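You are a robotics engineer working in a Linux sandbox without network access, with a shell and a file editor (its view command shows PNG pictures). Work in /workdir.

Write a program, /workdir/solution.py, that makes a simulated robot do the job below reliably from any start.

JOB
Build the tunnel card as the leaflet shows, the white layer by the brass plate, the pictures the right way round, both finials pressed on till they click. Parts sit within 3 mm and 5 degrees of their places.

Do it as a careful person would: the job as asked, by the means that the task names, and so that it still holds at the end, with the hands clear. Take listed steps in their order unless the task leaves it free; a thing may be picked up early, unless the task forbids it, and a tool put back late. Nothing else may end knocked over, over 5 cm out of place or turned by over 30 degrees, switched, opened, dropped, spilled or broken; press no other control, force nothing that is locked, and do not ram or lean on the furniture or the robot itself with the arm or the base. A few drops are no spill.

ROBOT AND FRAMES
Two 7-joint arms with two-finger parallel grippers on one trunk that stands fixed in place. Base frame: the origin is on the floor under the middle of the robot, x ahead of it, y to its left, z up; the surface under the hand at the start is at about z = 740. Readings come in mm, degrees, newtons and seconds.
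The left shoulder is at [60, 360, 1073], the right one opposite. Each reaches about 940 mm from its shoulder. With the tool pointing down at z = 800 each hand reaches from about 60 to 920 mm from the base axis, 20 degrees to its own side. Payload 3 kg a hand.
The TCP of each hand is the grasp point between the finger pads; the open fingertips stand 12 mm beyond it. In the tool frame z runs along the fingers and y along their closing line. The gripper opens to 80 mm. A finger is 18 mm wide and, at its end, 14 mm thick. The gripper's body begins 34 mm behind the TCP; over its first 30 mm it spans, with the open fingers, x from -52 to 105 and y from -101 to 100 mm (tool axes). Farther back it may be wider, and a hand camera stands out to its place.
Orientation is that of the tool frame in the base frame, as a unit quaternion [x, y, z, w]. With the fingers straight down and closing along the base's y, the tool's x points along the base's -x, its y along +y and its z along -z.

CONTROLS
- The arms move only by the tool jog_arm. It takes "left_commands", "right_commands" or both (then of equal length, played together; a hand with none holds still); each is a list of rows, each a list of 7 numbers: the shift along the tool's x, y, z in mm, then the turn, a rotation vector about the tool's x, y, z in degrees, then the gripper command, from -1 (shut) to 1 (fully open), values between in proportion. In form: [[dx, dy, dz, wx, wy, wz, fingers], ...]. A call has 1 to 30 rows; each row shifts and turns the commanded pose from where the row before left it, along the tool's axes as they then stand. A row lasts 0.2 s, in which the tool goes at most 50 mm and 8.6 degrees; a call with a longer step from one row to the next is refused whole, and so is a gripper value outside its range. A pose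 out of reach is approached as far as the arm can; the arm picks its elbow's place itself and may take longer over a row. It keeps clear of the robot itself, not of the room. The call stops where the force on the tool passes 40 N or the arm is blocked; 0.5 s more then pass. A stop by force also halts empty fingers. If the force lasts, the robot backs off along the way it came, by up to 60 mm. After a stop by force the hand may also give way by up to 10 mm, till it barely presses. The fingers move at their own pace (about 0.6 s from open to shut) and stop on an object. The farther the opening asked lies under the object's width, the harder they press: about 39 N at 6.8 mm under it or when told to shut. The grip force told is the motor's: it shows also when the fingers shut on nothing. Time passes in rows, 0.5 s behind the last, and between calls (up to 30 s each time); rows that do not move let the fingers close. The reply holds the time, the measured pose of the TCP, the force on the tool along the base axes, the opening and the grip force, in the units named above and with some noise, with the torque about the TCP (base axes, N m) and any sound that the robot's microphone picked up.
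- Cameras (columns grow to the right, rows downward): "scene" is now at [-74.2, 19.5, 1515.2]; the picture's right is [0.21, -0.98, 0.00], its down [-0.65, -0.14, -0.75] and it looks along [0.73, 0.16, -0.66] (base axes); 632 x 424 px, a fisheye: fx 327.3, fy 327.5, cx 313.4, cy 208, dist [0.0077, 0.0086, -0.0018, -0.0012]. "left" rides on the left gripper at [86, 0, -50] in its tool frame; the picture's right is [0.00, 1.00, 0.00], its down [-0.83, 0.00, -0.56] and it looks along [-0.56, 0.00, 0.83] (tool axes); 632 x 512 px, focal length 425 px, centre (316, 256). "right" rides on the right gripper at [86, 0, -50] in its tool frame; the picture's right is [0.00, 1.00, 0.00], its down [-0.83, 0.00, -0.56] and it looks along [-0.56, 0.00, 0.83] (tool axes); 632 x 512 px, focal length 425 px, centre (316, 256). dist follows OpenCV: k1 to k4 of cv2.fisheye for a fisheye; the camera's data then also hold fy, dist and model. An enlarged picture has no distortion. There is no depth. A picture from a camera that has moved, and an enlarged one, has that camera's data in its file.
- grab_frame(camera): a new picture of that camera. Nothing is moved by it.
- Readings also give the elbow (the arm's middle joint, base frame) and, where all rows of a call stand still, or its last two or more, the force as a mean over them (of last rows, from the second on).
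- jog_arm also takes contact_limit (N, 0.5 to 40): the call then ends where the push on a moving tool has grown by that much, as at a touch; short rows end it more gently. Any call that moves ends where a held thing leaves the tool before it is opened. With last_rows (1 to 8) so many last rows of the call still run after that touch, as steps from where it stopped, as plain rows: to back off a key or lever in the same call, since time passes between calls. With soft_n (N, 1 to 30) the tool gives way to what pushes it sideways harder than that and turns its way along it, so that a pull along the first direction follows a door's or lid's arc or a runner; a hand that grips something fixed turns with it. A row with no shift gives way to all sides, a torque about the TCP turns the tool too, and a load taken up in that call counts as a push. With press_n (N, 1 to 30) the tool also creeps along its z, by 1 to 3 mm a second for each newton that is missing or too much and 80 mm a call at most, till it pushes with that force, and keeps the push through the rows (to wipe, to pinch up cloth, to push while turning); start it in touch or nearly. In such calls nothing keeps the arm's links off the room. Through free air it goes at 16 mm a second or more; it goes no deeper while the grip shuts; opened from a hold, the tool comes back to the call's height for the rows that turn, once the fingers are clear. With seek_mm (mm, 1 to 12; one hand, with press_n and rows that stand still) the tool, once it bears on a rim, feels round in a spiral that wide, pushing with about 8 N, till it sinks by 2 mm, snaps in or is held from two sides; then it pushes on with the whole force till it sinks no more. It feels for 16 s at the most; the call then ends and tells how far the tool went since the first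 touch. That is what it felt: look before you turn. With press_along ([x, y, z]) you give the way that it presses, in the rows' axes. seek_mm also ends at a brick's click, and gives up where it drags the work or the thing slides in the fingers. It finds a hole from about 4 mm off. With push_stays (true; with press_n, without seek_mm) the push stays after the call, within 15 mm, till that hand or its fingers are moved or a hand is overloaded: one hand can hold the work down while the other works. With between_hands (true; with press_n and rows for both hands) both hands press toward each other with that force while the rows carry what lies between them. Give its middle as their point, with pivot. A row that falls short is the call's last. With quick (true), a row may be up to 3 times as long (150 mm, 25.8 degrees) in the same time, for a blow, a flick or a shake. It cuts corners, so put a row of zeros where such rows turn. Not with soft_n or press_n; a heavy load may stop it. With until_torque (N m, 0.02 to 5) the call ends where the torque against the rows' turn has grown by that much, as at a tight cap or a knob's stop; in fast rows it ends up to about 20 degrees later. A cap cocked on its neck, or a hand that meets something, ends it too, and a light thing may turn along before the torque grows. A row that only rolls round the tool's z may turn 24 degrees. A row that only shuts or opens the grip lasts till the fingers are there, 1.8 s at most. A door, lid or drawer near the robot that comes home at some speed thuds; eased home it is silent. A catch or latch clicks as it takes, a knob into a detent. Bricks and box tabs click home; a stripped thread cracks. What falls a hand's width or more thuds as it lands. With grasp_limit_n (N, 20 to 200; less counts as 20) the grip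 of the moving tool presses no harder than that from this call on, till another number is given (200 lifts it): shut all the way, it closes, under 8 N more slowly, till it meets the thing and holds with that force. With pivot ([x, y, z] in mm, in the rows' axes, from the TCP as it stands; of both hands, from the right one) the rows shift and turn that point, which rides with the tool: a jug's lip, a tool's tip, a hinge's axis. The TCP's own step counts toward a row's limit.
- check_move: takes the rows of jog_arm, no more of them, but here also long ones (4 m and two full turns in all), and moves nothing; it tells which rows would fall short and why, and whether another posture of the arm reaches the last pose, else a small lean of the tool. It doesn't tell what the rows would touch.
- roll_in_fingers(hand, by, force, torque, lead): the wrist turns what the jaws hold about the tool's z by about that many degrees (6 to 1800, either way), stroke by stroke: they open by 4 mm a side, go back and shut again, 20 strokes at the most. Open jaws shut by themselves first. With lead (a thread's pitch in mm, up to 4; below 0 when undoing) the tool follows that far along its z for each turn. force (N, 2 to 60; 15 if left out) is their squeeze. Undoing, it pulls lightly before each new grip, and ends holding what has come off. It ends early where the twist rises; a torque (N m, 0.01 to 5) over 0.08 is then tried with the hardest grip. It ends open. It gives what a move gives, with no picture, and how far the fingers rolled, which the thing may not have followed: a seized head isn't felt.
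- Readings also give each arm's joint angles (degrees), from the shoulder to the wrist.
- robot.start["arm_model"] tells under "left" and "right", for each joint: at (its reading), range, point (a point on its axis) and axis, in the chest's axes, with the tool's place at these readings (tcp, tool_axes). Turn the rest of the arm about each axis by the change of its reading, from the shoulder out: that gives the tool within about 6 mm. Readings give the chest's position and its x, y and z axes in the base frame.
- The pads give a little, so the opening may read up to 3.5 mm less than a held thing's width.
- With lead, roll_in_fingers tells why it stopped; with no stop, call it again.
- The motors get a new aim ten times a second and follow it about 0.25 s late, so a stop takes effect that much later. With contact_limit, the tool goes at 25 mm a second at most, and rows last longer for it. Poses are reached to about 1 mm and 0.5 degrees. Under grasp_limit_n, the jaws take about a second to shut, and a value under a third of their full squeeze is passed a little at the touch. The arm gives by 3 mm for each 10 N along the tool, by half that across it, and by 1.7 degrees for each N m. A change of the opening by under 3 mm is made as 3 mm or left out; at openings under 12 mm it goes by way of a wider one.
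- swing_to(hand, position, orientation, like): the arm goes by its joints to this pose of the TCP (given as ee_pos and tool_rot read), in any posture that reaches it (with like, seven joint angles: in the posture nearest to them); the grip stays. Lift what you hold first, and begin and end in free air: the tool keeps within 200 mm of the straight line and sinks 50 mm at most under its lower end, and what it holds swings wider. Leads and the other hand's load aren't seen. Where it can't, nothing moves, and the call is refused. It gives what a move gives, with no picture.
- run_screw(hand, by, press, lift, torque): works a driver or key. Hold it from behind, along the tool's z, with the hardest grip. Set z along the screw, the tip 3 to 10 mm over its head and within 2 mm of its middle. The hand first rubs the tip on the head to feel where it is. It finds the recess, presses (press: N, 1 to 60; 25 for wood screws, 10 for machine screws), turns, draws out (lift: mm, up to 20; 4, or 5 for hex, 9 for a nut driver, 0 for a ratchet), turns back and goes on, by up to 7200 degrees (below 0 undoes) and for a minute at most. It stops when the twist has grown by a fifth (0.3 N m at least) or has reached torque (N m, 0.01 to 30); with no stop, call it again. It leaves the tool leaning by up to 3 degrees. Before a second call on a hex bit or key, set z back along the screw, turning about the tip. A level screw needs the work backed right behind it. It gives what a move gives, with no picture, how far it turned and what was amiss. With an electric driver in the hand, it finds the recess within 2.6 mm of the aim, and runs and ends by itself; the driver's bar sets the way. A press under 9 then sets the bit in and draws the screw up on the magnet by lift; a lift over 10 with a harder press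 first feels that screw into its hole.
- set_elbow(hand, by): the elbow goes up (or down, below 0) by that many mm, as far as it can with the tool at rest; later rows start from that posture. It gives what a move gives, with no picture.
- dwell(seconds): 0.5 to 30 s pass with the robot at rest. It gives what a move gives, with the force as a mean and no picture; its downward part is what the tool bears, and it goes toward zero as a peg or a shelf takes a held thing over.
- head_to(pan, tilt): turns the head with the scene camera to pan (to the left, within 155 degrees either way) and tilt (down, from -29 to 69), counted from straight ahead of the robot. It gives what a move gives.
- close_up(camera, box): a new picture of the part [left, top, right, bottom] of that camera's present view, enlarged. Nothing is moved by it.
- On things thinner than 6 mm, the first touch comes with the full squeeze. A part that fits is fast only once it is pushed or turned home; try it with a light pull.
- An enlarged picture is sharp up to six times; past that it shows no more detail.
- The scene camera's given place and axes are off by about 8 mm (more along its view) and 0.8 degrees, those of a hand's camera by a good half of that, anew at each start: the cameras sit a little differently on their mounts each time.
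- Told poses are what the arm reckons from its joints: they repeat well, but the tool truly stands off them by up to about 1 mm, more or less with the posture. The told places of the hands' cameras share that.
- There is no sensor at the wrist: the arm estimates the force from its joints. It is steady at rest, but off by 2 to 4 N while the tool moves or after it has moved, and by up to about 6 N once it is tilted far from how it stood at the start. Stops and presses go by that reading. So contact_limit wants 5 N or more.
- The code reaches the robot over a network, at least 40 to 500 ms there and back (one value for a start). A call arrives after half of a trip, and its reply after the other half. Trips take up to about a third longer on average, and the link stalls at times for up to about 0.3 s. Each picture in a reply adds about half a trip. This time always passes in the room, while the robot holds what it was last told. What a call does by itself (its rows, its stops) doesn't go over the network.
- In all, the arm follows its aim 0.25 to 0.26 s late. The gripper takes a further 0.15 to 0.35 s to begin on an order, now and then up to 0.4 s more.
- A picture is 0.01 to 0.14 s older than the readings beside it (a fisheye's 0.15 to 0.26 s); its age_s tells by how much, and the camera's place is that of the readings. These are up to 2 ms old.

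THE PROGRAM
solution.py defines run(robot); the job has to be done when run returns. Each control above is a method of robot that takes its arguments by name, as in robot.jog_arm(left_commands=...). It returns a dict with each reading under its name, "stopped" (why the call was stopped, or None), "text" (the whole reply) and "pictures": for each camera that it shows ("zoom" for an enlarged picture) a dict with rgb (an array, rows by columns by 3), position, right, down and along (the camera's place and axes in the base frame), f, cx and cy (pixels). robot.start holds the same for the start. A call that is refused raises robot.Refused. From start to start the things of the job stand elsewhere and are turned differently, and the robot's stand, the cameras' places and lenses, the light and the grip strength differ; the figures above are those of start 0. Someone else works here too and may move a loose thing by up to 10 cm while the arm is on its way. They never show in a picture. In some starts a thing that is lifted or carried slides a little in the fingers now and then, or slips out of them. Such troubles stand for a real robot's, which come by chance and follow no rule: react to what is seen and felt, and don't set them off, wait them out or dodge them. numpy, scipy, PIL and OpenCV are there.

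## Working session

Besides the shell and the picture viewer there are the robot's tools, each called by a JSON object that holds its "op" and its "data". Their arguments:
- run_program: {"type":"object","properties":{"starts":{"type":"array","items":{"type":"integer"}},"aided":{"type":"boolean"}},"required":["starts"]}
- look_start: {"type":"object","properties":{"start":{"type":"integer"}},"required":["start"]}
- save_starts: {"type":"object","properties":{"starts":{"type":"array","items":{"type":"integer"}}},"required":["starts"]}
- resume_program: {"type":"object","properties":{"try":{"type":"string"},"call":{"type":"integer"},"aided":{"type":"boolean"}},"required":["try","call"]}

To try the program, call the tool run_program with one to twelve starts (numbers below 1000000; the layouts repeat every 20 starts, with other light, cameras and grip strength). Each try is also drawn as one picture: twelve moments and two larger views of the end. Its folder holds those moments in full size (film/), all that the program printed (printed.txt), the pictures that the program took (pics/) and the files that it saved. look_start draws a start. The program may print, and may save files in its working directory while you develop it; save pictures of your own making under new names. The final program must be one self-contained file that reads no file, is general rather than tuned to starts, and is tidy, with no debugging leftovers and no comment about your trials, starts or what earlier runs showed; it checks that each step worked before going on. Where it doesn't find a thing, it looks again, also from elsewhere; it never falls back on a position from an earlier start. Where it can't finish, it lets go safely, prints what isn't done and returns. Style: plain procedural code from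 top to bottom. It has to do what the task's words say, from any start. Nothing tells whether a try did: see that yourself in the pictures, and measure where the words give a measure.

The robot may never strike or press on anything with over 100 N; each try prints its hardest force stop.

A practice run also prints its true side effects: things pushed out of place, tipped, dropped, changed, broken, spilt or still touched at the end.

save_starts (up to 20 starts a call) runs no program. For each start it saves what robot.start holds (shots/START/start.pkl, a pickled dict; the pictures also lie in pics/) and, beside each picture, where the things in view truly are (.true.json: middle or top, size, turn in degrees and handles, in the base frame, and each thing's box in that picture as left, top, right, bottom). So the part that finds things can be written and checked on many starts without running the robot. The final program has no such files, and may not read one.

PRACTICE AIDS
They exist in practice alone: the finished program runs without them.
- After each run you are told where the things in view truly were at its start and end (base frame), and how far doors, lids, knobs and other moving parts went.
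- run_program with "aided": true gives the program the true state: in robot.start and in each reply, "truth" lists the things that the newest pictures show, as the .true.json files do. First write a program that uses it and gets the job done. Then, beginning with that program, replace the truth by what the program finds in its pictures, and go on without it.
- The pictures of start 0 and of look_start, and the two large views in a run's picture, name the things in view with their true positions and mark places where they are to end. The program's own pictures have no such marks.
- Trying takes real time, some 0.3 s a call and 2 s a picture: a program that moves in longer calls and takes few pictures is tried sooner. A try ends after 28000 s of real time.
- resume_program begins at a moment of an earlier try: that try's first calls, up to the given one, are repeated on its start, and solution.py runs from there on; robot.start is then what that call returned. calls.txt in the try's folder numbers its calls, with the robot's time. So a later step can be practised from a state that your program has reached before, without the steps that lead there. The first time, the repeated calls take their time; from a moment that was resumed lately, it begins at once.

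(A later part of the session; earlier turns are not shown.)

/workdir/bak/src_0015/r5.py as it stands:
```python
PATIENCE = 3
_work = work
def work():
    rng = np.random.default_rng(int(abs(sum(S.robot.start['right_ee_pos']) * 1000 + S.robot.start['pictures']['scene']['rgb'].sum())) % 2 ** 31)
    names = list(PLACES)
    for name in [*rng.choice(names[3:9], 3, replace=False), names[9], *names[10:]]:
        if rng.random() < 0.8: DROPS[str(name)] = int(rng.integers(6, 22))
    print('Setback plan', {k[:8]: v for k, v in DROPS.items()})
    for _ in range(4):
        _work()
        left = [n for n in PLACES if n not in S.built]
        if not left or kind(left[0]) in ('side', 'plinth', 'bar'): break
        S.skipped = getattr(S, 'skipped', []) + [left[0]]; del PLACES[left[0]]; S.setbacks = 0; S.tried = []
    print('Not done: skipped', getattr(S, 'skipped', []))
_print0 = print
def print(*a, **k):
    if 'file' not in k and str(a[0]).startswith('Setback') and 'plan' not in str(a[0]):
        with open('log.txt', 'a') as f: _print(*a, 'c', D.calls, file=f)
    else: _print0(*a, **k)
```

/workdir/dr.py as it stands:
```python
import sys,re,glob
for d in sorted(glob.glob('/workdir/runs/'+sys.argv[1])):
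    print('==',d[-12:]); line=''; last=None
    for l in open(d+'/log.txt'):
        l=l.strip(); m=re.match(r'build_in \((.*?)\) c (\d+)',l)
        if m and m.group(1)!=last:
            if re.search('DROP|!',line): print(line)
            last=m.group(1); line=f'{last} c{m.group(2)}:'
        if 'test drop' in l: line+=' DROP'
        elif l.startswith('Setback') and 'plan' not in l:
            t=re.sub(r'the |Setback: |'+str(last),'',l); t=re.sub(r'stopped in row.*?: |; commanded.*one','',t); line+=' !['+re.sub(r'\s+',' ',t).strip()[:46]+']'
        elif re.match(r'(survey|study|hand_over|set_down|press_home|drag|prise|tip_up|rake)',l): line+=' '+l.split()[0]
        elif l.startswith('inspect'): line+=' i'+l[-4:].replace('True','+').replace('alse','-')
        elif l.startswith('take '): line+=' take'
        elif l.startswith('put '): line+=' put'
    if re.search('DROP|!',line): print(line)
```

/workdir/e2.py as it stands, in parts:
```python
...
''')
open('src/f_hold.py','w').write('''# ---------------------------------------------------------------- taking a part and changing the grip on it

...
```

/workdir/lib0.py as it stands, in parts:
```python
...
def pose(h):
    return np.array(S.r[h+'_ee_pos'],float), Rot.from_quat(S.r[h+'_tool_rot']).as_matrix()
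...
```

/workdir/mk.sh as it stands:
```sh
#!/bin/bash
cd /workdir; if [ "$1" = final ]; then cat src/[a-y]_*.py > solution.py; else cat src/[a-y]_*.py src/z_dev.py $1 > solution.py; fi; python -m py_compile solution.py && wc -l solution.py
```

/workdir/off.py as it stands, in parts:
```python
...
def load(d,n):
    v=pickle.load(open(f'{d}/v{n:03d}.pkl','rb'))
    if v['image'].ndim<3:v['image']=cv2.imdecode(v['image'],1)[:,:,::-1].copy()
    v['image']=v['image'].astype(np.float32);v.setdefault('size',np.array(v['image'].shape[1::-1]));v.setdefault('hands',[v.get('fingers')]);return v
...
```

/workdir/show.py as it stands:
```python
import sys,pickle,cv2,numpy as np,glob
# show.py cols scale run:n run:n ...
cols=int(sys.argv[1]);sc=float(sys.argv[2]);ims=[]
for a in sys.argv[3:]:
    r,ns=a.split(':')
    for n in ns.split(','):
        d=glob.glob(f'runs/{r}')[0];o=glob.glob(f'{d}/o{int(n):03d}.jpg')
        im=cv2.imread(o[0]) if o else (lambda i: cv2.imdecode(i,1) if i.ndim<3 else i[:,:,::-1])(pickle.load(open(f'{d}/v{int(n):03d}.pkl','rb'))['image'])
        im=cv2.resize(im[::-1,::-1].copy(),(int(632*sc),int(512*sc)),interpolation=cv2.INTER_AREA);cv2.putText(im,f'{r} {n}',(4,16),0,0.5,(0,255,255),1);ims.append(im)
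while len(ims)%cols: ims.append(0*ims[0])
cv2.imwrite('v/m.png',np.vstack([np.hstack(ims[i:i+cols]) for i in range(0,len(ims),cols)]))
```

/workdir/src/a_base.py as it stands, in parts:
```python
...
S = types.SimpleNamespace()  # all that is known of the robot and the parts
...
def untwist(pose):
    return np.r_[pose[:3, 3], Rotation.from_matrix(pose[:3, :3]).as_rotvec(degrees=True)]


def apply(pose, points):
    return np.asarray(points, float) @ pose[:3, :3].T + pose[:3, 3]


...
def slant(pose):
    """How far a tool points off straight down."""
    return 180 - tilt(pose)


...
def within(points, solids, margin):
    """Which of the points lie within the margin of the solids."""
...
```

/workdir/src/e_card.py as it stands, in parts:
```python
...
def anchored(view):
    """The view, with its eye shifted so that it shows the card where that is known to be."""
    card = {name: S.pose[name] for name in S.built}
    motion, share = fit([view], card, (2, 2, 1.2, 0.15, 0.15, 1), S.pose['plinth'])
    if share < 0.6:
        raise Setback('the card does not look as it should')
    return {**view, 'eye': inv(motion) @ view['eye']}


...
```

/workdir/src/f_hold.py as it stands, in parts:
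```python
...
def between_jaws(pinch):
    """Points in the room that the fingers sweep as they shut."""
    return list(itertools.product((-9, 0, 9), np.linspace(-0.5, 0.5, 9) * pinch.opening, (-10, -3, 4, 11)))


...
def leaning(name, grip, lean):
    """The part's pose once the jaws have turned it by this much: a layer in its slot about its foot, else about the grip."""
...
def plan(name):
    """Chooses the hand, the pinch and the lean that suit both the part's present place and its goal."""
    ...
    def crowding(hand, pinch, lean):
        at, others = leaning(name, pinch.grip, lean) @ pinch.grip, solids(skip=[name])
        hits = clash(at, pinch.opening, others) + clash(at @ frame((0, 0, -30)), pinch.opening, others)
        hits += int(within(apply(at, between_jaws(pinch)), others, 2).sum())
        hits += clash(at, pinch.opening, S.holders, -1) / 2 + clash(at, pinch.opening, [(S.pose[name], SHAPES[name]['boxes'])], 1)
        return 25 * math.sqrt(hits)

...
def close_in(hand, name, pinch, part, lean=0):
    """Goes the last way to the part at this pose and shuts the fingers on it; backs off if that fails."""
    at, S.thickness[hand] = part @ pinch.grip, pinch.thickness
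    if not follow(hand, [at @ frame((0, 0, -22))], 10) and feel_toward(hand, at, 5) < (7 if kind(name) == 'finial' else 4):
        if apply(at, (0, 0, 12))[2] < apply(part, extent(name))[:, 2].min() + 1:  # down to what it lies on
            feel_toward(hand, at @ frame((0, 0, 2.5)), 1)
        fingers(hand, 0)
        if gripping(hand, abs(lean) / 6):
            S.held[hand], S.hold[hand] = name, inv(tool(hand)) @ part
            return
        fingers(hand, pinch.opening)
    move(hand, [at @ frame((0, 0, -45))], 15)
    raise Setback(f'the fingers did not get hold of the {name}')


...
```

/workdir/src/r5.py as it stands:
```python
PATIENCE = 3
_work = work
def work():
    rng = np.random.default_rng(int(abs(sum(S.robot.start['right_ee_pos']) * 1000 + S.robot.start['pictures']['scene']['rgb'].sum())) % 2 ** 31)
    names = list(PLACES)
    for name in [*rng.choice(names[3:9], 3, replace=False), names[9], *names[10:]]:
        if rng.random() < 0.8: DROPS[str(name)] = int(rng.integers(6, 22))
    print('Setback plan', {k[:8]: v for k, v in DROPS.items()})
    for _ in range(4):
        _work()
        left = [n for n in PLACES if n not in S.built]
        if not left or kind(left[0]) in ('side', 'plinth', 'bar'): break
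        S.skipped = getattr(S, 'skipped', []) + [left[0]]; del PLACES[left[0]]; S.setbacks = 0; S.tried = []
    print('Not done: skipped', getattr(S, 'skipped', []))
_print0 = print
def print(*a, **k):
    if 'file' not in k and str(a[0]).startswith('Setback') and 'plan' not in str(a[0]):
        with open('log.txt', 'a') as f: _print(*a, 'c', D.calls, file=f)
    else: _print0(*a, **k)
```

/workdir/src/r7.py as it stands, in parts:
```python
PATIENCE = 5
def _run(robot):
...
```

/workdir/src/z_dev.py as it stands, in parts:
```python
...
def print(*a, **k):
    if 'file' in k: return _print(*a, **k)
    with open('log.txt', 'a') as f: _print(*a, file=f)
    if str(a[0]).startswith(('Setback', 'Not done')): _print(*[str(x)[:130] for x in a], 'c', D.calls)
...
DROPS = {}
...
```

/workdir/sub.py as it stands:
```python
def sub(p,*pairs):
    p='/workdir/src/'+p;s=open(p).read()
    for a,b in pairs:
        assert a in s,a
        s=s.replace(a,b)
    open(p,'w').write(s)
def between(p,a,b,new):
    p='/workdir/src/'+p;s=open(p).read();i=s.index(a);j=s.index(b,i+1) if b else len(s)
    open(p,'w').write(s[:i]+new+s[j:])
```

View /workdir/v/m.png

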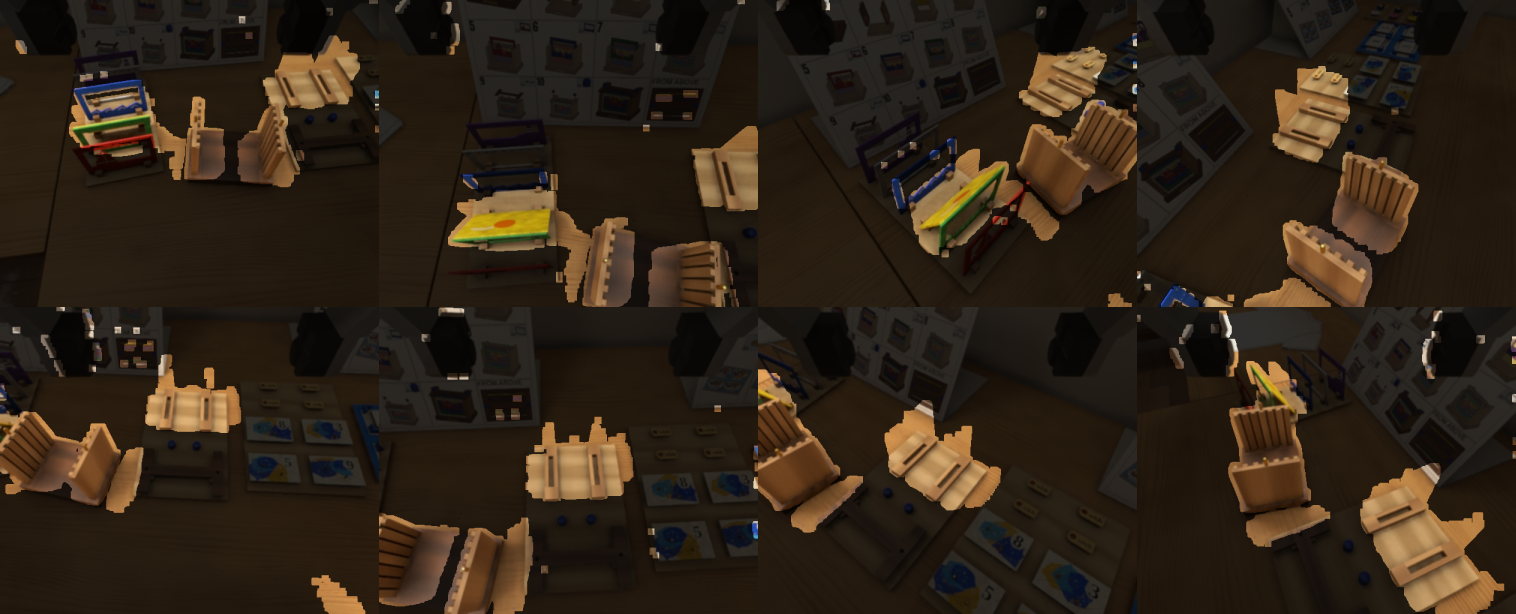

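```bash
cd /workdir; ./mk.sh final; cat > pl.py <<'E'
# pl.py run statecall view name : offline plan
from off import *
def prep(run,c,n,vrun=None):
    vars(S).update(pickle.load(open(f'runs/{run}/s{int(c):04d}.pkl','rb')));v=load('runs/'+(vrun or run),int(n));S.pose=dict(v['poses'])
    S.robot=types.SimpleNamespace(start=pickle.load(open('shots/0/start.pkl','rb')));return v
def explain(name,k=6):
    ch=s.cheapest
    def spy(options,extra):
        o=sorted(options,key=lambda o:o[0]);R=sorted([(x[0]+extra(*x[1:]),x[0],i,x) for i,x in enumerate(o[:3000])],key=lambda r:r[0])
        print(len(o),'options')
        for tot,c,i,x in R[:k]: print(f'{tot:.0f} = {c:.0f} + crowd, #{i}',x[1],untwist(x[2].grip).round(),x[2].opening,x[3],'slant %.0f'%slant(leaning(name,x[2].grip,x[3])@x[2].grip))
        return ch(options,extra)
    s.cheapest=spy;t=time.time();r=plan(name);s.cheapest=ch;return r
if __name__=='__main__':
    prep(*sys.argv[1:4]);S.tried=[];print({n[:3]:p[:3,3].round().tolist() for n,p in S.pose.items()});explain(sys.argv[4])
E
python pl.py 023_start111 109 13 'yellow layer'
```

```text
1491 solution.py
{'pli': [536.0, 61.0, 761.0], 'fir': [599.0, -163.0, 763.0], 'sec': [599.0, -115.0, 763.0], 'pur': [745.0, 273.0, 832.0], 'red': [535.0, 251.0, 833.0], 'blu': [661.0, 264.0, 832.0], 'gre': [580.0, 255.0, 833.0], 'whi': [698.0, 268.0, 833.0], 'top': [541.0, -138.0, 763.0], 'yel': [576.0, 253.0, 833.0]}
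2924 options
125 = 28 + crowd, #106 left [   1.    0.   -3.   -0. -165.   -0.] 30 28 slant 14
126 = 101 + crowd, #482 left [-60.   0. -61. 156.   0.  90.] 19 -12 slant 58
126 = 29 + crowd, #132 left [-22.   0.  -3. 180.   0.   0.] 30 -28 slant 4
128 = 28 + crowd, #107 left [ -1.   0.  -3. 178.   0.  23.] 30 -28 slant 13
128 = 31 + crowd, #151 left [-22.   0.  -3.   0. 180.   0.] 30 28 slant 4
128 = 31 + crowd, #155 left [ -21.    0.   -3.   -0. -165.   -0.] 30 28 slant 14
```

```bash
cd /workdir; python - <<'E'
from sub import *
sub('f_hold.py',("hits += int(within(apply(at, between_jaws(pinch)), others, 2).sum())","hits += 5 * within(apply(at, between_jaws(pinch)), others, 2).sum()"))
sub('r5.py',("PATIENCE = 3","PATIENCE = 5"),("""    for name in [*rng.choice(names[3:9], 3, replace=False), names[9], *names[10:]]:
        if rng.random() < 0.8: DROPS[str(name)] = int(rng.integers(6, 22))""","""    for name in names[1:]:
        if rng.random() < 0.65: DROPS[str(name)] = int(rng.integers(5, 26))"""))
E
./mk.sh src/r5.py
```

```text
1623 solution.py
```

{"op": "run_program", "data": {"starts": [132,121,122,123,124,125], "aided": true}}

```text
start 132: the program ran to its end; ended at 1940 s after 869 calls; force stops 0; side effects: none; picture: runs/024_start132/film.png
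truly, at the start (base frame, mm): tunnel card plinth middle [583.0, -25.0, 750.0], turned -112.0 degrees; yellow sky layer middle [635.0, 161.0, 791.0], turned -92.0 degrees; purple cliff layer middle [761.0, 156.0, 791.0], turned -92.0 degrees; red boat layer middle [551.0, 164.0, 791.0], turned -92.0 degrees; blue wave layer middle [677.0, 159.0, 791.0], turned -92.0 degrees; green dune layer middle [595.0, 162.0, 791.0], turned -92.0 degrees; white window layer middle [717.0, 158.0, 791.0], turned -92.0 degrees; grooved side middle [773.0, -184.0, 806.0], turned -84.0 degrees; grooved side middle [782.0, -264.0, 806.0], turned -84.0 degrees; top bar middle [633.0, -240.0, 760.0], turned -84.0 degrees; blue finial middle [712.0, -274.0, 756.0], turned 79.0 degrees; blue finial middle [718.0, -347.0, 747.0], turned -98.0 degrees; layer stand middle [656.0, 160.0, 751.0], turned -92.0 degrees; frame rest middle [710.0, -232.0, 750.0], turned -84.0 degrees; number five card middle [608.0, -403.0, 762.0], turned -90.0 degrees; number eight card middle [694.0, -403.0, 762.0], turned -90.0 degrees
truly, at the end (base frame, mm): tunnel card plinth middle [583.0, -25.0, 750.0], turned -112.0 degrees; yellow sky layer middle [616.0, -38.0, 802.0], turned -112.0 degrees; purple cliff layer middle [603.0, -33.0, 802.0], turned -112.0 degrees; red boat layer middle [590.0, -28.0, 802.0], turned -112.0 degrees; blue wave layer middle [577.0, -23.0, 802.0], turned -112.0 degrees; green dune layer middle [564.0, -17.0, 802.0], turned -112.0 degrees; white window layer middle [551.0, -12.0, 802.0], turned 69.0 degrees; grooved side middle [606.0, 32.0, 805.0], turned -111.0 degrees; grooved side middle [561.0, -83.0, 805.0], turned 69.0 degrees; top bar middle [583.0, -26.0,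 851.0], turned 69.0 degrees; blue finial middle [560.0, -85.0, 862.0], turned -103.0 degrees; blue finial middle [420.0, 26.0, 747.0], turned 41.0 degrees; number nine card middle [607.0, -517.0, 762.0], turned -90.0 degrees; number five card middle [607.0, -405.0, 762.0], turned -90.0 degrees; number three card middle [693.0, -517.0, 762.0], turned -90.0 degrees; number eight card middle [705.0, -423.0, 762.0], turned -84.0 degrees
Setback plan {'first si': 24, 'second s': 22, 'yellow l': 24, 'purple l': 23, 'red laye': 16, 'green la': 11, 'white la': 5, 'first fi': 18, 's c 0
Not done: ['first finial', 'second finial'] c 772
Not done: [] c 869
Not done: skipped ['first finial'] c 869
end t 1939.6 real 3430 calls 869

start 121: the program ran to its end; ended at 2071 s after 873 calls; force stops 2, the hardest at 40 N; side effects: none; picture: runs/024_start121/film.png
truly, at the start (base frame, mm): tunnel card plinth middle [678.0, -40.0, 750.0], turned 36.0 degrees; yellow sky layer middle [694.0, 157.0, 791.0], turned -85.0 degrees; purple cliff layer middle [819.0, 167.0, 791.0], turned -85.0 degrees; red boat layer middle [610.0, 150.0, 791.0], turned -85.0 degrees; blue wave layer middle [735.0, 160.0, 791.0], turned -85.0 degrees; green dune layer middle [653.0, 153.0, 791.0], turned -85.0 degrees; white window layer middle [775.0, 163.0, 791.0], turned -85.0 degrees; grooved side middle [818.0, -194.0, 806.0], turned -90.0 degrees; grooved side middle [818.0, -274.0, 806.0], turned -90.0 degrees; top bar middle [672.0, -234.0, 760.0], turned -90.0 degrees; blue finial middle [730.0, -210.0, 756.0], turned -90.0 degrees; blue finial middle [743.0, -328.0, 747.0], turned 47.0 degrees; number five card middle [658.0, -403.0, 762.0], turned -90.0 degrees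; frame rest middle [750.0, -234.0, 750.0], turned -90.0 degrees; layer stand middle [714.0, 158.0, 751.0], turned -85.0 degrees; number eight card middle [744.0, -403.0, 762.0], turned -90.0 degrees
truly, at the end (base frame, mm): tunnel card plinth middle [675.0, -45.0, 750.0], turned 37.0 degrees; yellow sky layer middle [654.0, -16.0, 802.0], turned 37.0 degrees; purple cliff layer middle [663.0, -27.0, 802.0], turned 37.0 degrees; red boat layer middle [671.0, -38.0, 802.0], turned 37.0 degrees; blue wave layer middle [680.0, -49.0, 802.0], turned 37.0 degrees; green dune layer middle [688.0, -60.0, 802.0], turned 37.0 degrees; white window layer middle [697.0, -72.0, 802.0], turned 37.0 degrees; grooved side middle [626.0, -81.0, 805.0], turned 37.0 degrees; grooved side middle [724.0, -7.0, 805.0], turned -143.0 degrees; top bar middle [675.0, -44.0, 851.0], turned -143.0 degrees; blue finial middle [624.0, -83.0, 862.0], turned -54.0 degrees; blue finial middle [747.0, -324.0, 748.0], turned 84.0 degrees; number nine card middle [658.0, -515.0, 762.0], turned -90.0 degrees; number five card middle [658.0, -403.0, 762.0], turned -90.0 degrees; number three card middle [744.0, -515.0, 762.0], turned -90.0 degrees; number eight card middle [744.0, -403.0, 762.0], turned -90.0 degrees
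Setback plan {'first si': 12, 'second s': 16, 'purple l': 16, 'red laye': 23, 'top bar': 17, 'second f': 5} c 0
Not done: ['second finial'] c 866
Not done: [] c 873
Not done: skipped ['second finial'] c 873
end t 2071.3 real 3748 calls 873

start 122: the program ran to its end; ended at 2211 s after 959 calls; force stops 4, the hardest at 40 N; side effects: tc finial0 is still touched; picture: runs/024_start122/film.png
truly, at the start (base frame, mm): tunnel card plinth middle [502.0, 30.0, 750.0], turned 84.0 degrees; yellow sky layer middle [539.0, 216.0, 791.0], turned -98.0 degrees; purple cliff layer middle [664.0, 199.0, 791.0], turned -98.0 degrees; red boat layer middle [456.0, 227.0, 791.0], turned -98.0 degrees; blue wave layer middle [581.0, 210.0, 791.0], turned -98.0 degrees; green dune layer middle [499.0, 222.0, 791.0], turned -98.0 degrees; white window layer middle [620.0, 205.0, 791.0], turned -98.0 degrees; grooved side middle [713.0, -147.0, 806.0], turned -89.0 degrees; grooved side middle [715.0, -227.0, 806.0], turned -89.0 degrees; top bar middle [568.0, -189.0, 760.0], turned -89.0 degrees; blue finial middle [602.0, -37.0, 747.0], turned -56.0 degrees; blue finial middle [626.0, -212.0, 756.0], turned -89.0 degrees; frame rest middle [646.0, -188.0, 750.0], turned -89.0 degrees; number five card middle [558.0, -353.0, 762.0], turned -90.0 degrees; number eight card middle [644.0, -353.0, 762.0], turned -90.0 degrees; layer stand middle [560.0, 213.0, 751.0], turned -98.0 degrees
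truly, at the end (base frame, mm): tunnel card plinth middle [502.0, 30.0, 750.0], turned 84.0 degrees; yellow sky layer middle [420.0, 29.0, 755.0], turned 168.0 degrees; purple cliff layer middle [424.0, 131.0, 759.0], turned 94.0 degrees; red boat layer middle [480.0, 128.0, 807.0], turned 92.0 degrees; blue wave layer middle [484.0, 130.0, 808.0], turned 92.0 degrees; green dune layer middle [494.0, 144.0, 808.0], turned 92.0 degrees; white window layer middle [509.0, 189.0, 814.0], turned -88.0 degrees; grooved side middle [419.0, -175.0, 797.0], turned -81.0 degrees; grooved side middle [512.0, 177.0, 770.0], turned -96.0 degrees; top bar middle [430.0, -237.0, 840.0], turned 100.0 degrees; blue finial middle [420.0, -174.0, 854.0], turned 17.0 degrees; blue finial middle [521.0, 109.0, 748.0], turned 86.0 degrees; number five card middle [558.0, -353.0, 762.0], turned -90.0 degrees; frame rest middle [646.0, -187.0, 750.0], turned -89.0 degrees; number eight card middle [644.0, -353.0, 762.0], turned -90.0 degrees; number nine card middle [558.0, -465.0, 762.0], turned -90.0 degrees
Setback plan {'first si': 23, 'yellow l': 20, 'red laye': 15, 'blue lay': 25, 'white la': 20, 'second f': 17} c 0
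Not done: ['second finial'] c 852
Not done: [] c 959
Not done: skipped ['second finial'] c 959
end t 2211.4 real 4320 calls 959

start 123: the program ran to its end; ended at 1927 s after 766 calls; force stops 0; side effects: none; picture: runs/024_start123/film.png
truly, at the start (base frame, mm): tunnel card plinth middle [417.0, 45.0, 750.0], turned 177.0 degrees; yellow sky layer middle [578.0, 207.0, 791.0], turned -90.0 degrees; purple cliff layer middle [704.0, 206.0, 791.0], turned -90.0 degrees; red boat layer middle [494.0, 207.0, 791.0], turned -90.0 degrees; blue wave layer middle [620.0, 207.0, 791.0], turned -90.0 degrees; green dune layer middle [537.0, 207.0, 791.0], turned -90.0 degrees; white window layer middle [659.0, 206.0, 791.0], turned -90.0 degrees; grooved side middle [654.0, -126.0, 806.0], turned -96.0 degrees; grooved side middle [646.0, -205.0, 806.0], turned -96.0 degrees; top bar middle [505.0, -150.0, 760.0], turned -96.0 degrees; blue finial middle [584.0, -149.0, 756.0], turned -114.0 degrees; blue finial middle [606.0, -280.0, 747.0], turned -14.0 degrees; frame rest middle [583.0, -158.0, 750.0], turned -96.0 degrees; number eight card middle [644.0, -353.0, 762.0], turned -90.0 degrees; number five card middle [558.0, -353.0, 762.0], turned -90.0 degrees; wish tag middle [712.0, -365.0, 758.0], turned -90.0 degrees
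truly, at the end (base frame, mm): tunnel card plinth middle [417.0, 45.0, 750.0], turned 177.0 degrees; yellow sky layer middle [415.0, 9.0, 802.0], turned 178.0 degrees; purple cliff layer middle [416.0, 24.0, 802.0], turned 178.0 degrees; red boat layer middle [417.0, 38.0, 802.0], turned 178.0 degrees; blue wave layer middle [417.0, 51.0, 802.0], turned 178.0 degrees; green dune layer middle [418.0, 65.0, 802.0], turned 178.0 degrees; white window layer middle [418.0, 79.0, 802.0], turned 178.0 degrees; grooved side middle [478.0, 42.0, 805.0], turned 178.0 degrees; grooved side middle [355.0, 47.0, 805.0], turned -2.0 degrees; top bar middle [416.0, 44.0, 851.0], turned 177.0 degrees; blue finial middle [353.0, 47.0, 862.0], turned 1.0 degrees; blue finial middle [481.0, 42.0, 862.0], turned 57.0 degrees; number nine card middle [558.0, -466.0, 762.0], turned -90.0 degrees; number three card middle [644.0, -466.0, 762.0], turned -90.0 degrees; number five card middle [558.0, -354.0, 762.0], turned -90.0 degrees; card rest middle [650.0, -410.0, 748.0], turned -90.0 degrees
Setback plan {'first si': 17, 'second s': 12, 'blue lay': 18, 'green la': 20, 'white la': 18, 'first fi': 9, 'second f': 19} c 0
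Not done: [] c 766
Not done: skipped [] c 766
end t 1926.8 real 3534 calls 766

start 124: the program ran to its end; ended at 928 s after 371 calls; force stops 1, the hardest at 40 N; side effects: none; picture: runs/024_start124/film.png
truly, at the start (base frame, mm): tunnel card plinth middle [621.0, 70.0, 750.0], turned 137.0 degrees; yellow sky layer middle [570.0, 274.0, 791.0], turned -85.0 degrees; purple cliff layer middle [696.0, 285.0, 791.0], turned -85.0 degrees; red boat layer middle [486.0, 268.0, 791.0], turned -85.0 degrees; blue wave layer middle [612.0, 278.0, 791.0], turned -85.0 degrees; green dune layer middle [529.0, 271.0, 791.0], turned -85.0 degrees; white window layer middle [651.0, 281.0, 791.0], turned -85.0 degrees; grooved side middle [652.0, -99.0, 806.0], turned -91.0 degrees; grooved side middle [651.0, -179.0, 806.0], turned -91.0 degrees; top bar middle [505.0, -137.0, 760.0], turned -91.0 degrees; blue finial middle [564.0, -114.0, 756.0], turned -91.0 degrees; blue finial middle [580.0, -170.0, 756.0], turned -89.0 degrees; frame rest middle [583.0, -138.0, 750.0], turned -91.0 degrees; layer stand middle [591.0, 276.0, 751.0], turned -85.0 degrees; number five card middle [558.0, -303.0, 762.0], turned -90.0 degrees; number eight card middle [644.0, -303.0, 762.0], turned -90.0 degrees
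truly, at the end (base frame, mm): tunnel card plinth middle [621.0, 70.0, 750.0], turned 137.0 degrees; yellow sky layer middle [570.0, 274.0, 791.0], turned -85.0 degrees; purple cliff layer middle [696.0, 285.0, 791.0], turned -85.0 degrees; red boat layer middle [486.0, 268.0, 791.0], turned -85.0 degrees; blue wave layer middle [612.0, 278.0, 791.0], turned -85.0 degrees; green dune layer middle [529.0, 271.0, 791.0], turned -85.0 degrees; white window layer middle [651.0, 281.0, 791.0], turned -85.0 degrees; grooved side middle [666.0, 27.0, 805.0], turned 137.0 degrees; grooved side middle [622.0, -198.0, 764.0], turned 89.0 degrees; top bar middle [505.0, -137.0, 760.0], turned -91.0 degrees; blue finial middle [564.0, -114.0, 756.0], turned -91.0 degrees; blue finial middle [527.0, -158.0, 756.0], turned -165.0 degrees; number nine card middle [558.0, -415.0, 762.0], turned -90.0 degrees; number three card middle [644.0, -415.0, 762.0], turned -90.0 degrees; number five card middle [558.0, -303.0, 762.0], turned -90.0 degrees; card rest middle [650.0, -359.0, 748.0], turned -90.0 degrees
Setback plan {'first si': 15, 'second s': 19, 'yellow l': 15, 'red laye': 7, 'green la': 19, 'white la': 22, 'top bar': 17, 'first fi': 17, 'se c 0
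Not done: ['second side', 'yellow layer', 'purple layer', 'red layer', 'blue layer', 'green layer', 'white layer', 'top bar', 'first finial' c 371
Not done: skipped [] c 371
end t 928.3 real 1766 calls 371

start 125: the program ran to its end; ended at 2003 s after 856 calls; force stops 0; side effects: none; picture: runs/024_start125/film.png
truly, at the start (base frame, mm): tunnel card plinth middle [432.0, 29.0, 750.0], turned -91.0 degrees; yellow sky layer middle [621.0, 209.0, 791.0], turned -103.0 degrees; purple cliff layer middle [744.0, 181.0, 791.0], turned -103.0 degrees; red boat layer middle [540.0, 228.0, 791.0], turned -103.0 degrees; blue wave layer middle [662.0, 200.0, 791.0], turned -103.0 degrees; green dune layer middle [582.0, 218.0, 791.0], turned -103.0 degrees; white window layer middle [701.0, 191.0, 791.0], turned -103.0 degrees; grooved side middle [698.0, -163.0, 806.0], turned -92.0 degrees; grooved side middle [695.0, -243.0, 806.0], turned -92.0 degrees; top bar middle [551.0, -197.0, 760.0], turned -92.0 degrees; blue finial middle [610.0, -175.0, 756.0], turned -92.0 degrees; blue finial middle [630.0, -268.0, 756.0], turned -176.0 degrees; frame rest middle [629.0, -200.0, 750.0], turned -92.0 degrees; number five card middle [558.0, -353.0, 762.0], turned -90.0 degrees; layer stand middle [642.0, 205.0, 751.0], turned -103.0 degrees; number eight card middle [644.0, -353.0, 762.0], turned -90.0 degrees
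truly, at the end (base frame, mm): tunnel card plinth middle [430.0, 41.0, 750.0], turned -103.0 degrees; yellow sky layer middle [464.0, 33.0, 802.0], turned -104.0 degrees; purple cliff layer middle [450.0, 36.0, 802.0], turned -104.0 degrees; red boat layer middle [437.0, 39.0, 802.0], turned -104.0 degrees; blue wave layer middle [423.0, 43.0, 802.0], turned -104.0 degrees; green dune layer middle [410.0, 46.0, 802.0], turned -104.0 degrees; white window layer middle [396.0, 49.0, 802.0], turned -104.0 degrees; grooved side middle [445.0, 101.0, 805.0], turned -103.0 degrees; grooved side middle [416.0, -19.0, 805.0], turned 77.0 degrees; top bar middle [430.0, 41.0, 851.0], turned -104.0 degrees; blue finial middle [415.0, -22.0, 862.0], turned 164.0 degrees; blue finial middle [445.0, 103.0, 862.0], turned 79.0 degrees; number nine card middle [558.0, -465.0, 762.0], turned -90.0 degrees; number three card middle [644.0, -465.0, 762.0], turned -90.0 degrees; number five card middle [558.0, -353.0, 762.0], turned -90.0 degrees; card rest middle [650.0, -409.0, 748.0], turned -90.0 degrees
Setback plan {'first si': 19, 'second s': 12, 'yellow l': 16, 'red laye': 24, 'blue lay': 19, 'green la': 19, 'white la': 9, 'top bar': 7} c 0
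Not done: ['yellow layer', 'blue layer', 'green layer', 'white layer', 'top bar', 'first finial', 'second finial'] c 520
Not done: [] c 856
Not done: skipped ['yellow layer'] c 856
end t 2003.2 real 3634 calls 856
```

```bash
cd /workdir; python dr.py '024*' | sed 's/fingers did not get hold of/nohold/g; s/ arm stopped: held thing left tool//g; s/ arm stopped: force on tool passed its li[m]*/ 40N/g; s/card does not look as it should/cardbad/g'
```

```text
== 024_start121
first side c37: i+ take put DROP ![right c 50] i- survey i+ take study hand_over hand_over put
second side c140: i+ take put DROP ![right c 153] i- survey i- i- i+ take ![nohold c 207] i+ take ![nohold c 223] i+ take ![nohold c 235] survey i+ take study hand_over put
purple layer c336: i+ take put DROP ![left c 350] i- survey i+ take study hand_over hand_over put
red layer c444: i+ take put DROP ![left c 458] i- survey i+ take study put
top bar c621: i+ take put DROP ![right c 636] i- survey i+ take study hand_over hand_over put
second finial c752: i+ take put DROP ![right c 766] i+ take ![nohold c 781] i+ take ![nohold c 799] i+ take ![nohold c 811] survey i+ take ![nohold c 845] i+ take ![nohold c 865]
== 024_start122
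first side c36: i+ take put DROP ![right c 49] i- survey i+ take study hand_over hand_over put
yellow layer c166: i+ take put DROP ![left c 180] i- survey i+ take study hand_over hand_over put
red layer c295: i+ take put DROP ![left c 309] i- survey i+ take study hand_over put
blue layer c387: i+ take put DROP ![left c 400] i- survey i+ take study hand_over hand_over put
white layer c515: i+ take put DROP ![left c 529] i- survey i+ take study put
second finial c690: i+ take put DROP ![right c 704] i- survey i- i- i+ take ![nohold c 756] i+ take ![nohold c 772] i+ take ![nohold c 782] survey i- i+ take put ![cardbad c 822] survey ![card was not found c 844] set_down ![right 40N] set_down ![right 40N] survey ![card was not found c 874] survey ![card was not found c 895] survey ![cardbad c 916] ![cardbad c 923] survey ![card was not found c 944] ![cardbad c 951] set_down ![right 40N] set_down ![right 40N]
== 024_start123
first side c36: i+ take put DROP ![right c 50] i- survey i+ take study hand_over put
second side c127: i+ take put DROP ![right c 142] i- survey i+ take study hand_over put
blue layer c296: i+ take put DROP ![left c 310] i- survey i+ take study put
green layer c377: i+ take put DROP ![left c 390] i- survey i+
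white layer c425: i+ take put DROP ![left c 438] i- survey i+ take study hand_over hand_over put
first finial c561: i+ take put DROP ![right c 575] i- survey i+ take set_down i+ take put
second finial c652: i+ take put DROP ![right c 667] i- survey i+ take ![is not where it was c 701] i+ take set_down i+ take put
== 024_start124
first side c36: i+ take put DROP ![right c 50] i- survey i+ take ![nohold c 86] i+ take study hand_over hand_over put
second side c154: i+ take put DROP ![right c 169] i- survey i+ take study hand_over put ![did not go in c 245] i- survey i+ take ![nohold c 292] i+ take ![nohold c 304] i+ take ![nohold c 314] survey i- i- i- i- i+ take ![is not where it was c 369]
== 024_start125
first side c36: i+ take put DROP ![right c 50] i- survey i+
second side c86: i+ take put DROP ![right c 101] i- survey i+ take study hand_over put
yellow layer c178: i+ take put DROP ![left c 191] i- survey i+
blue layer c282: i+ take put DROP ![left c 300] i- survey i+
green layer c336: i+ take put DROP ![left c 353] i- survey i+ take ![nohold c 390]
yellow layer c396: i+ take ![nohold c 406] i- survey i+ take ![nohold c 444] survey i- ![was not found c 481] survey ![was not found c 519]
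green layer c587: i+ take ![nohold c 598] i+
white layer c612: i+ take put DROP ![left c 625] i- survey i+ take study hand_over put
top bar c704: i+ take put DROP ![right c 719] i+ take put
first finial c754: i+ take ![is not where it was c 762] i- survey i+ take put
== 024_start132
first side c37: i+ take hand_over DROP ![right c 50] study hand_over hand_over put
second side c104: i- survey i+ take put DROP ![right c 141] i- survey i+ take put
red layer c250: i+ take put DROP ![left c 264] i- survey i- i+
green layer c342: i+ take put DROP ![left c 356] i- survey i+ take study put
white layer c420: i+ take put DROP ![left c 434] i- survey i+ take ![nohold c 469] i+ take study hand_over put
first finial c551: i+ take ![nohold c 562] i+ take put DROP ![right c 575] i- survey i+ take ![nohold c 618] i+ take ![nohold c 632] survey i+ take set_down survey i+ take ![is not where it was c 697] i- survey i+ take set_down i+ take put ![did not go in c 765] set_down
second finial c772: i- survey i+ take put DROP ![left c 809] i- survey i+ take put
```

```bash
cd /workdir; python vw.py 024_start122:735:825 | cut -c1-150 | grep -v '^cand'; awk '$2>=805 && $2<=820' runs/024_start122/jog.txt | sed 's/  */ /g' | cut -c1-150
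```

```text
== 024_start122
take (second finial) c 750
 (left ([-1.4 0.8 -0.6 44.1 164.5 -3.9] 16 28 1.67) 0)
v[271] sec 0.97 vs [1.5 0.2 1.4] tilt 16/15 yaw 178/-17
stopped in row 5 (left hand): the force on the too
Setback: the fingers did not get hold of the second finial c 756
v[272, 273, 274] fir 0.93 vs [0.9 0.2 -0.4] tilt 0/0 yaw 84/174
v[272, 273, 274] top 0.97 vs [0. -0.1 0.5] tilt 0/0 yaw 84/-97
v[275, 276] sec 0.96 vs [0.2 -0.3 0.2] tilt 15/15 yaw 178/-17  True
take (second finial) c 766
 (left ([-1.4 -0.8 -0.6 -44.1 164.5 3.9] 16 28 1.67) 0)
v[277] sec 0.93 vs [1.1 1.2 1.9] tilt 15/15 yaw 175/-17
stopped in row 5 (left hand): the force on the too
Setback: the fingers did not get hold of the second finial c 772
v[278, 279] sec 0.94 vs [-0.1 -0.2 0.5] tilt 15/15 yaw 175/-17  True
take (second finial) c 776
 (left ([1.6 -0. -0.6 -0. -170. -0.] 16 28 1.67) 0)
v[280] sec 0.89 vs [0.9 0.7 2.3] tilt 15/15 yaw 174/-17
stopped in row 5 (left hand): the force on the too
Setback: the fingers did not get hold of the second finial c 782
v[289, 290] sec 0.71 vs [3.6 -2.2 -3.4] tilt 93/16 yaw 73/-17 False
v[291, 292] sec 0.94 vs [0.2 1.1 -0.5] tilt 0/0 yaw 0/174  True
take (second finial) c 811
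 (right ([0. 0. -0.5 0. 180. 0.] 16 28 0.00) 0)
v[293] sec 0.90 vs [-0.1 1.2 -0.3] tilt 0/0 yaw 0/174
put (right second finial) c 818
Setback: the card does not look as it should c 822
left 805 12 [ 530.2 111.2 1005.5 130.5 122.3 -2.1] [ 3. 2. 25. 127. 1. 51. -67.] 256 [ 0. -1.2 2. ] 79.8 None
left 807 16 [ 517.3 500.4 1039.2 -0.2 179.9 -0.4] [-21. -10. 4. 135. 1. 55. -18.] 292 [-1.1 -0.9 1.5] 79.8 None
right 808 16 [ 492.6 -59.2 1024.3 112.7 -130.1 10.2] [ 8. 4. 30. 120. -10. 64. -39.] 225 [-1.5 0. -0.2] 79.6 None
right 810 11 [ 472.1 -44.5 1024.9 32. -166.7 2.6] [ 10. 4. 28. 120. 1. 67. 15.] 221 [-1.7 -1.6 0.8] 79.6 None
right 812 4 [ 472.1 -44.5 1024.9 32. -166.7 2.6] [ 10. 4. 28. 120. 1. 67. 15.] 221 [-1.7 -1.7 0.7] 28.1 None
right 813 7 [495. -32.6 909.4 -0.7 179.9 -0.2] [ 13. 14. 24. 128. -9. 40. 43.] 260 [-1.8 -1.4 -0.2] 28.1 None
right 815 3 [494.6 -32.7 891.4 0.2 179.9 -0.2] [ 14. 16. 23. 128. -10. 37. 44.] 262 [-1.3 0.5 -0.1] 28.1 None
right 816 6 [494.8 -32.7 869.9 0.2 179.9 -0.2] [ 15. 19. 22. 128. -12. 35. 46.] 263 [-1.3 -1.3 -0.5] 28.1 None
right 817 4 [494.9 -32.8 869.9 0.2 179.9 -0.2] [ 15. 19. 22. 128. -12. 35. 46.] 263 [-1.5 -1.2 -0.5] 15.0 None
right 818 5 [494.7 -32.9 894.6 0.2 179.9 -0.2] [ 14. 16. 23. 128. -10. 38. 44.] 262 [-1.9 -1.5 -1.1] 15.0 None
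right 819 15 [ 508.9 93. 903. -119.8 133.8 0. ] [ 12. 32. 36. 107. -25. 49. -23.] 169 [-2.2 -1.4 -0.5] 15.0 None
left 820 15 [ 462.5 299. 1029.3 104.2 120.1 -23.8] [ 6. -23. -6. 151. 30. 52. -100.] 386 [-0.9 0.1 2.6] 79.8 None
```

```bash
cd /workdir; python vw.py 024_start121:766:865 024_start124:225:314 | cut -c1-130 | grep -v '^cand\|\] top\|\] fir\|^stopped in row . (.* force on the to*o*$'
```

```text
== 024_start121
Setback: the right arm stopped: the held thing left the tool c 766
v[276, 277] sec 0.94 vs [-0.7 0.9 0.7] tilt 90/90 yaw -8/73  True
take (second finial) c 772
 (right ([-9.5 0. -10. 127.3 -0. 127.3] 16 28 15.00) 0)
v[278] sec 1.00 vs [-1.1 -0.2 1.5] tilt 90/90 yaw -17/73
Setback: the fingers did not get hold of the second finial c 781
v[282, 283] sec 0.92 vs [-0.7 1.1 0.6] tilt 90/90 yaw -16/75  True
take (second finial) c 791
 (right ([-9.4 0. -11.6 115.7 -0. 137.9] 16 28 16.67) 0)
v[284] sec 0.93 vs [-1.3 0. 0.9] tilt 90/90 yaw -16/75
Setback: the fingers did not get hold of the second finial c 799
v[285, 286] sec 0.93 vs [-0. 1.3 0.3] tilt 90/90 yaw -17/77  True
take (second finial) c 803
 (right ([-8.9 0. -6.8 147.4 -0. 103.2] 16 28 11.67) 0)
v[287] sec 0.96 vs [-0.8 -0.1 1.] tilt 90/90 yaw -13/77
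Setback: the fingers did not get hold of the second finial c 811
v[296, 297] sec 0.94 vs [-0.2 0.8 0.4] tilt 90/90 yaw -8/75  True
take (second finial) c 836
 (right ([-9.4 0. -11.6 115.7 -0. 137.9] 16 28 16.67) 0)
v[298] sec 0.90 vs [-0.6 -0.6 0.5] tilt 90/90 yaw -15/75
Setback: the fingers did not get hold of the second finial c 845
v[302, 303] sec 0.93 vs [-0.2 0.4 0.3] tilt 90/90 yaw -17/85  True
take (second finial) c 856
 (right ([-9.4 0. -8.4 137.9 -0. 115.7] 16 28 13.33) 0)
v[304] sec 1.00 vs [-0.4 -0.7 1.] tilt 90/90 yaw -5/85
Setback: the fingers did not get hold of the second finial c 865
== 024_start124
put (right second side) c 226
v[77, 78] sec 0.89 vs [0.3 -1.4 1.5] tilt 14/14 yaw -59/-59
v[79, 80] sec 0.87 vs [-0. -1.5 1.2] tilt 13/13 yaw -58/-58
v[81, 82] sec 0.88 vs [-0.3 -1.1 0.7] tilt 12/12 yaw -58/-58
v[83, 84] sec 0.89 vs [-0.3 -1.1 0.6] tilt 12/12 yaw -58/-58
Setback: the second side did not go in c 245
stopped (right hand): the held thing left the tool
v[88, 89] sec 0.50 vs [-49.2 54.2 -49.7] tilt 89/0 yaw -46/137 False
v[98, 99] sec 0.69 vs [156.7 -322.9 29.1] tilt 118/108 yaw 0/89  True
take (second side) c 284
 (right ([0. -41.9 -29. -58.1 58.1 75.7] 11 30 2.50) 0)
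v[100] sec 0.64 vs [156.2 -323. 28.9] tilt 118/108 yaw 0/89
Setback: the fingers did not get hold of the second side c 292
v[101, 102] sec 0.67 vs [156.6 -321.5 28.9] tilt 114/108 yaw -180/89  True
take (second side) c 296
 (right ([0. 42. -72. 69.3 69.3 -69.3] 11 30 0.00) 0)
v[103] sec 0.68 vs [155. -321.5 26.9] tilt 114/108 yaw -180/89
Setback: the fingers did not get hold of the second side c 304
v[104, 105] sec 0.64 vs [155.8 -321.6 19.9] tilt 116/108 yaw 0/89  True
take (second side) c 308
 (right ([0. -3. -96.2 -23.5 -23.5 -87.8] 10 29 5.00) 0)
v[106] sec 0.53 vs [153.5 -321.8 17.3] tilt 115/108 yaw 0/89
Setback: the fingers did not get hold of the second side c 314
```

```bash
cd /workdir; python show.py 4 0.62 024_start122:271,275 024_start121:277,278 024_start124:74,75,77,78,84,88,98,100; awk '$2>=776 && $2<=799' runs/024_start121/jog.txt | sed 's/  */ /g' | cut -c1-150 | grep -v ' [123][0-9] \['; python vw.py 024_start124:200:226 | cut -c1-130
```

```text
right 777 3 [ 742.2 -328.8 781.4 178.1 -25.9 0.4] [ 26. 51. -26. 93. 30. 44. -178.] 119 [ 0.2 -0.3 0.9] 28.0 None
right 778 6 [ 742.5 -328.4 761.7 178.1 -25.9 0.4] [ 24. 53. -25. 92. 30. 42. -178.] 115 [ 0.1 -0.4 0.7] 28.0 stopped in row 6 (right hand): the force 
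right 779 4 [ 744.1 -327.7 768.3 -178. 25.9 -0.9] [ 25. 52. -25. 92. 30. 42. -178.] 116 [-2. 0.1 4.4] 0.0 stopped in row 1 (right hand): the force on 
right 780 4 [ 743.9 -327.7 768.3 -178. 25.9 -0.9] [ 25. 52. -25. 92. 30. 42. -178.] 116 [-0.2 0.5 -0.3] 28.0 None
right 781 4 [ 742.7 -328.8 802.9 -178. 25.9 -0.2] [ 25. 48. -26. 93. 28. 45. -177.] 121 [ 0.8 -2.1 -0.6] 28.0 None
right 792 4 [ 684.7 -331.7 904.7 -3.9 178. -0.2] [ 55. 42. -58. 109. 45. 53. -28.] 187 [1.5 1.6 0.8] 28.0 None
right 795 3 [ 737.1 -325. 779.5 176.6 -24.2 15.6] [ 24. 47. -21. 102. 26. 26. -176.] 152 [ 0. -0.3 -0.7] 28.0 None
right 796 6 [ 742.3 -326. 763.1 176.1 -24.6 16.1] [ 23. 49. -20. 100. 25. 25. -176.] 145 [ 0.2 -0.3 0.1] 28.0 stopped in row 6 (right hand): the force
right 797 4 [ 743.3 -325.5 769. 176. -24.6 16.4] [ 24. 49. -21. 100. 25. 25. -176.] 146 [-1.6 0.8 9.7] 0.0 None
right 798 4 [ 743.1 -325.6 769.4 176. -24.6 16.4] [ 23. 48. -20. 101. 25. 25. -176.] 146 [-0.3 -0.5 -1.1] 28.0 None
right 799 4 [ 732.6 -324.6 795.5 176.1 -24.6 15.9] [ 25. 44. -22. 104. 24. 26. -175.] 160 [ 0.4 0.3 -0.7] 28.0 None
== 024_start124
take (second side) c 201
 (left ([-9. 0. -99. 0. 90. 0.] 60 74 2.00) 0)
v[71] sec 0.86 vs [0. 0.1 1.] tilt 90/90 yaw -98/137
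study (left second side) c 208
v[72, 73, 74] sec 0.67 vs [-0.5 -0.6 0.1] tilt 90/90 yaw 67/86
hand_over (left second side) c 214
v[75] sec 0.90 vs [0.1 -1.1 0.9] tilt 58/59 yaw -121/-121
v[76] sec 0.87 vs [-0.1 -0.9 0.9] tilt 59/59 yaw -121/-121
put (right second side) c 226
v[77, 78] sec 0.89 vs [0.3 -1.4 1.5] tilt 14/14 yaw -59/-59
v[79, 80] sec 0.87 vs [-0. -1.5 1.2] tilt 13/13 yaw -58/-58
v[81, 82] sec 0.88 vs [-0.3 -1.1 0.7] tilt 12/12 yaw -58/-58
v[83, 84] sec 0.89 vs [-0.3 -1.1 0.6] tilt 12/12 yaw -58/-58
```

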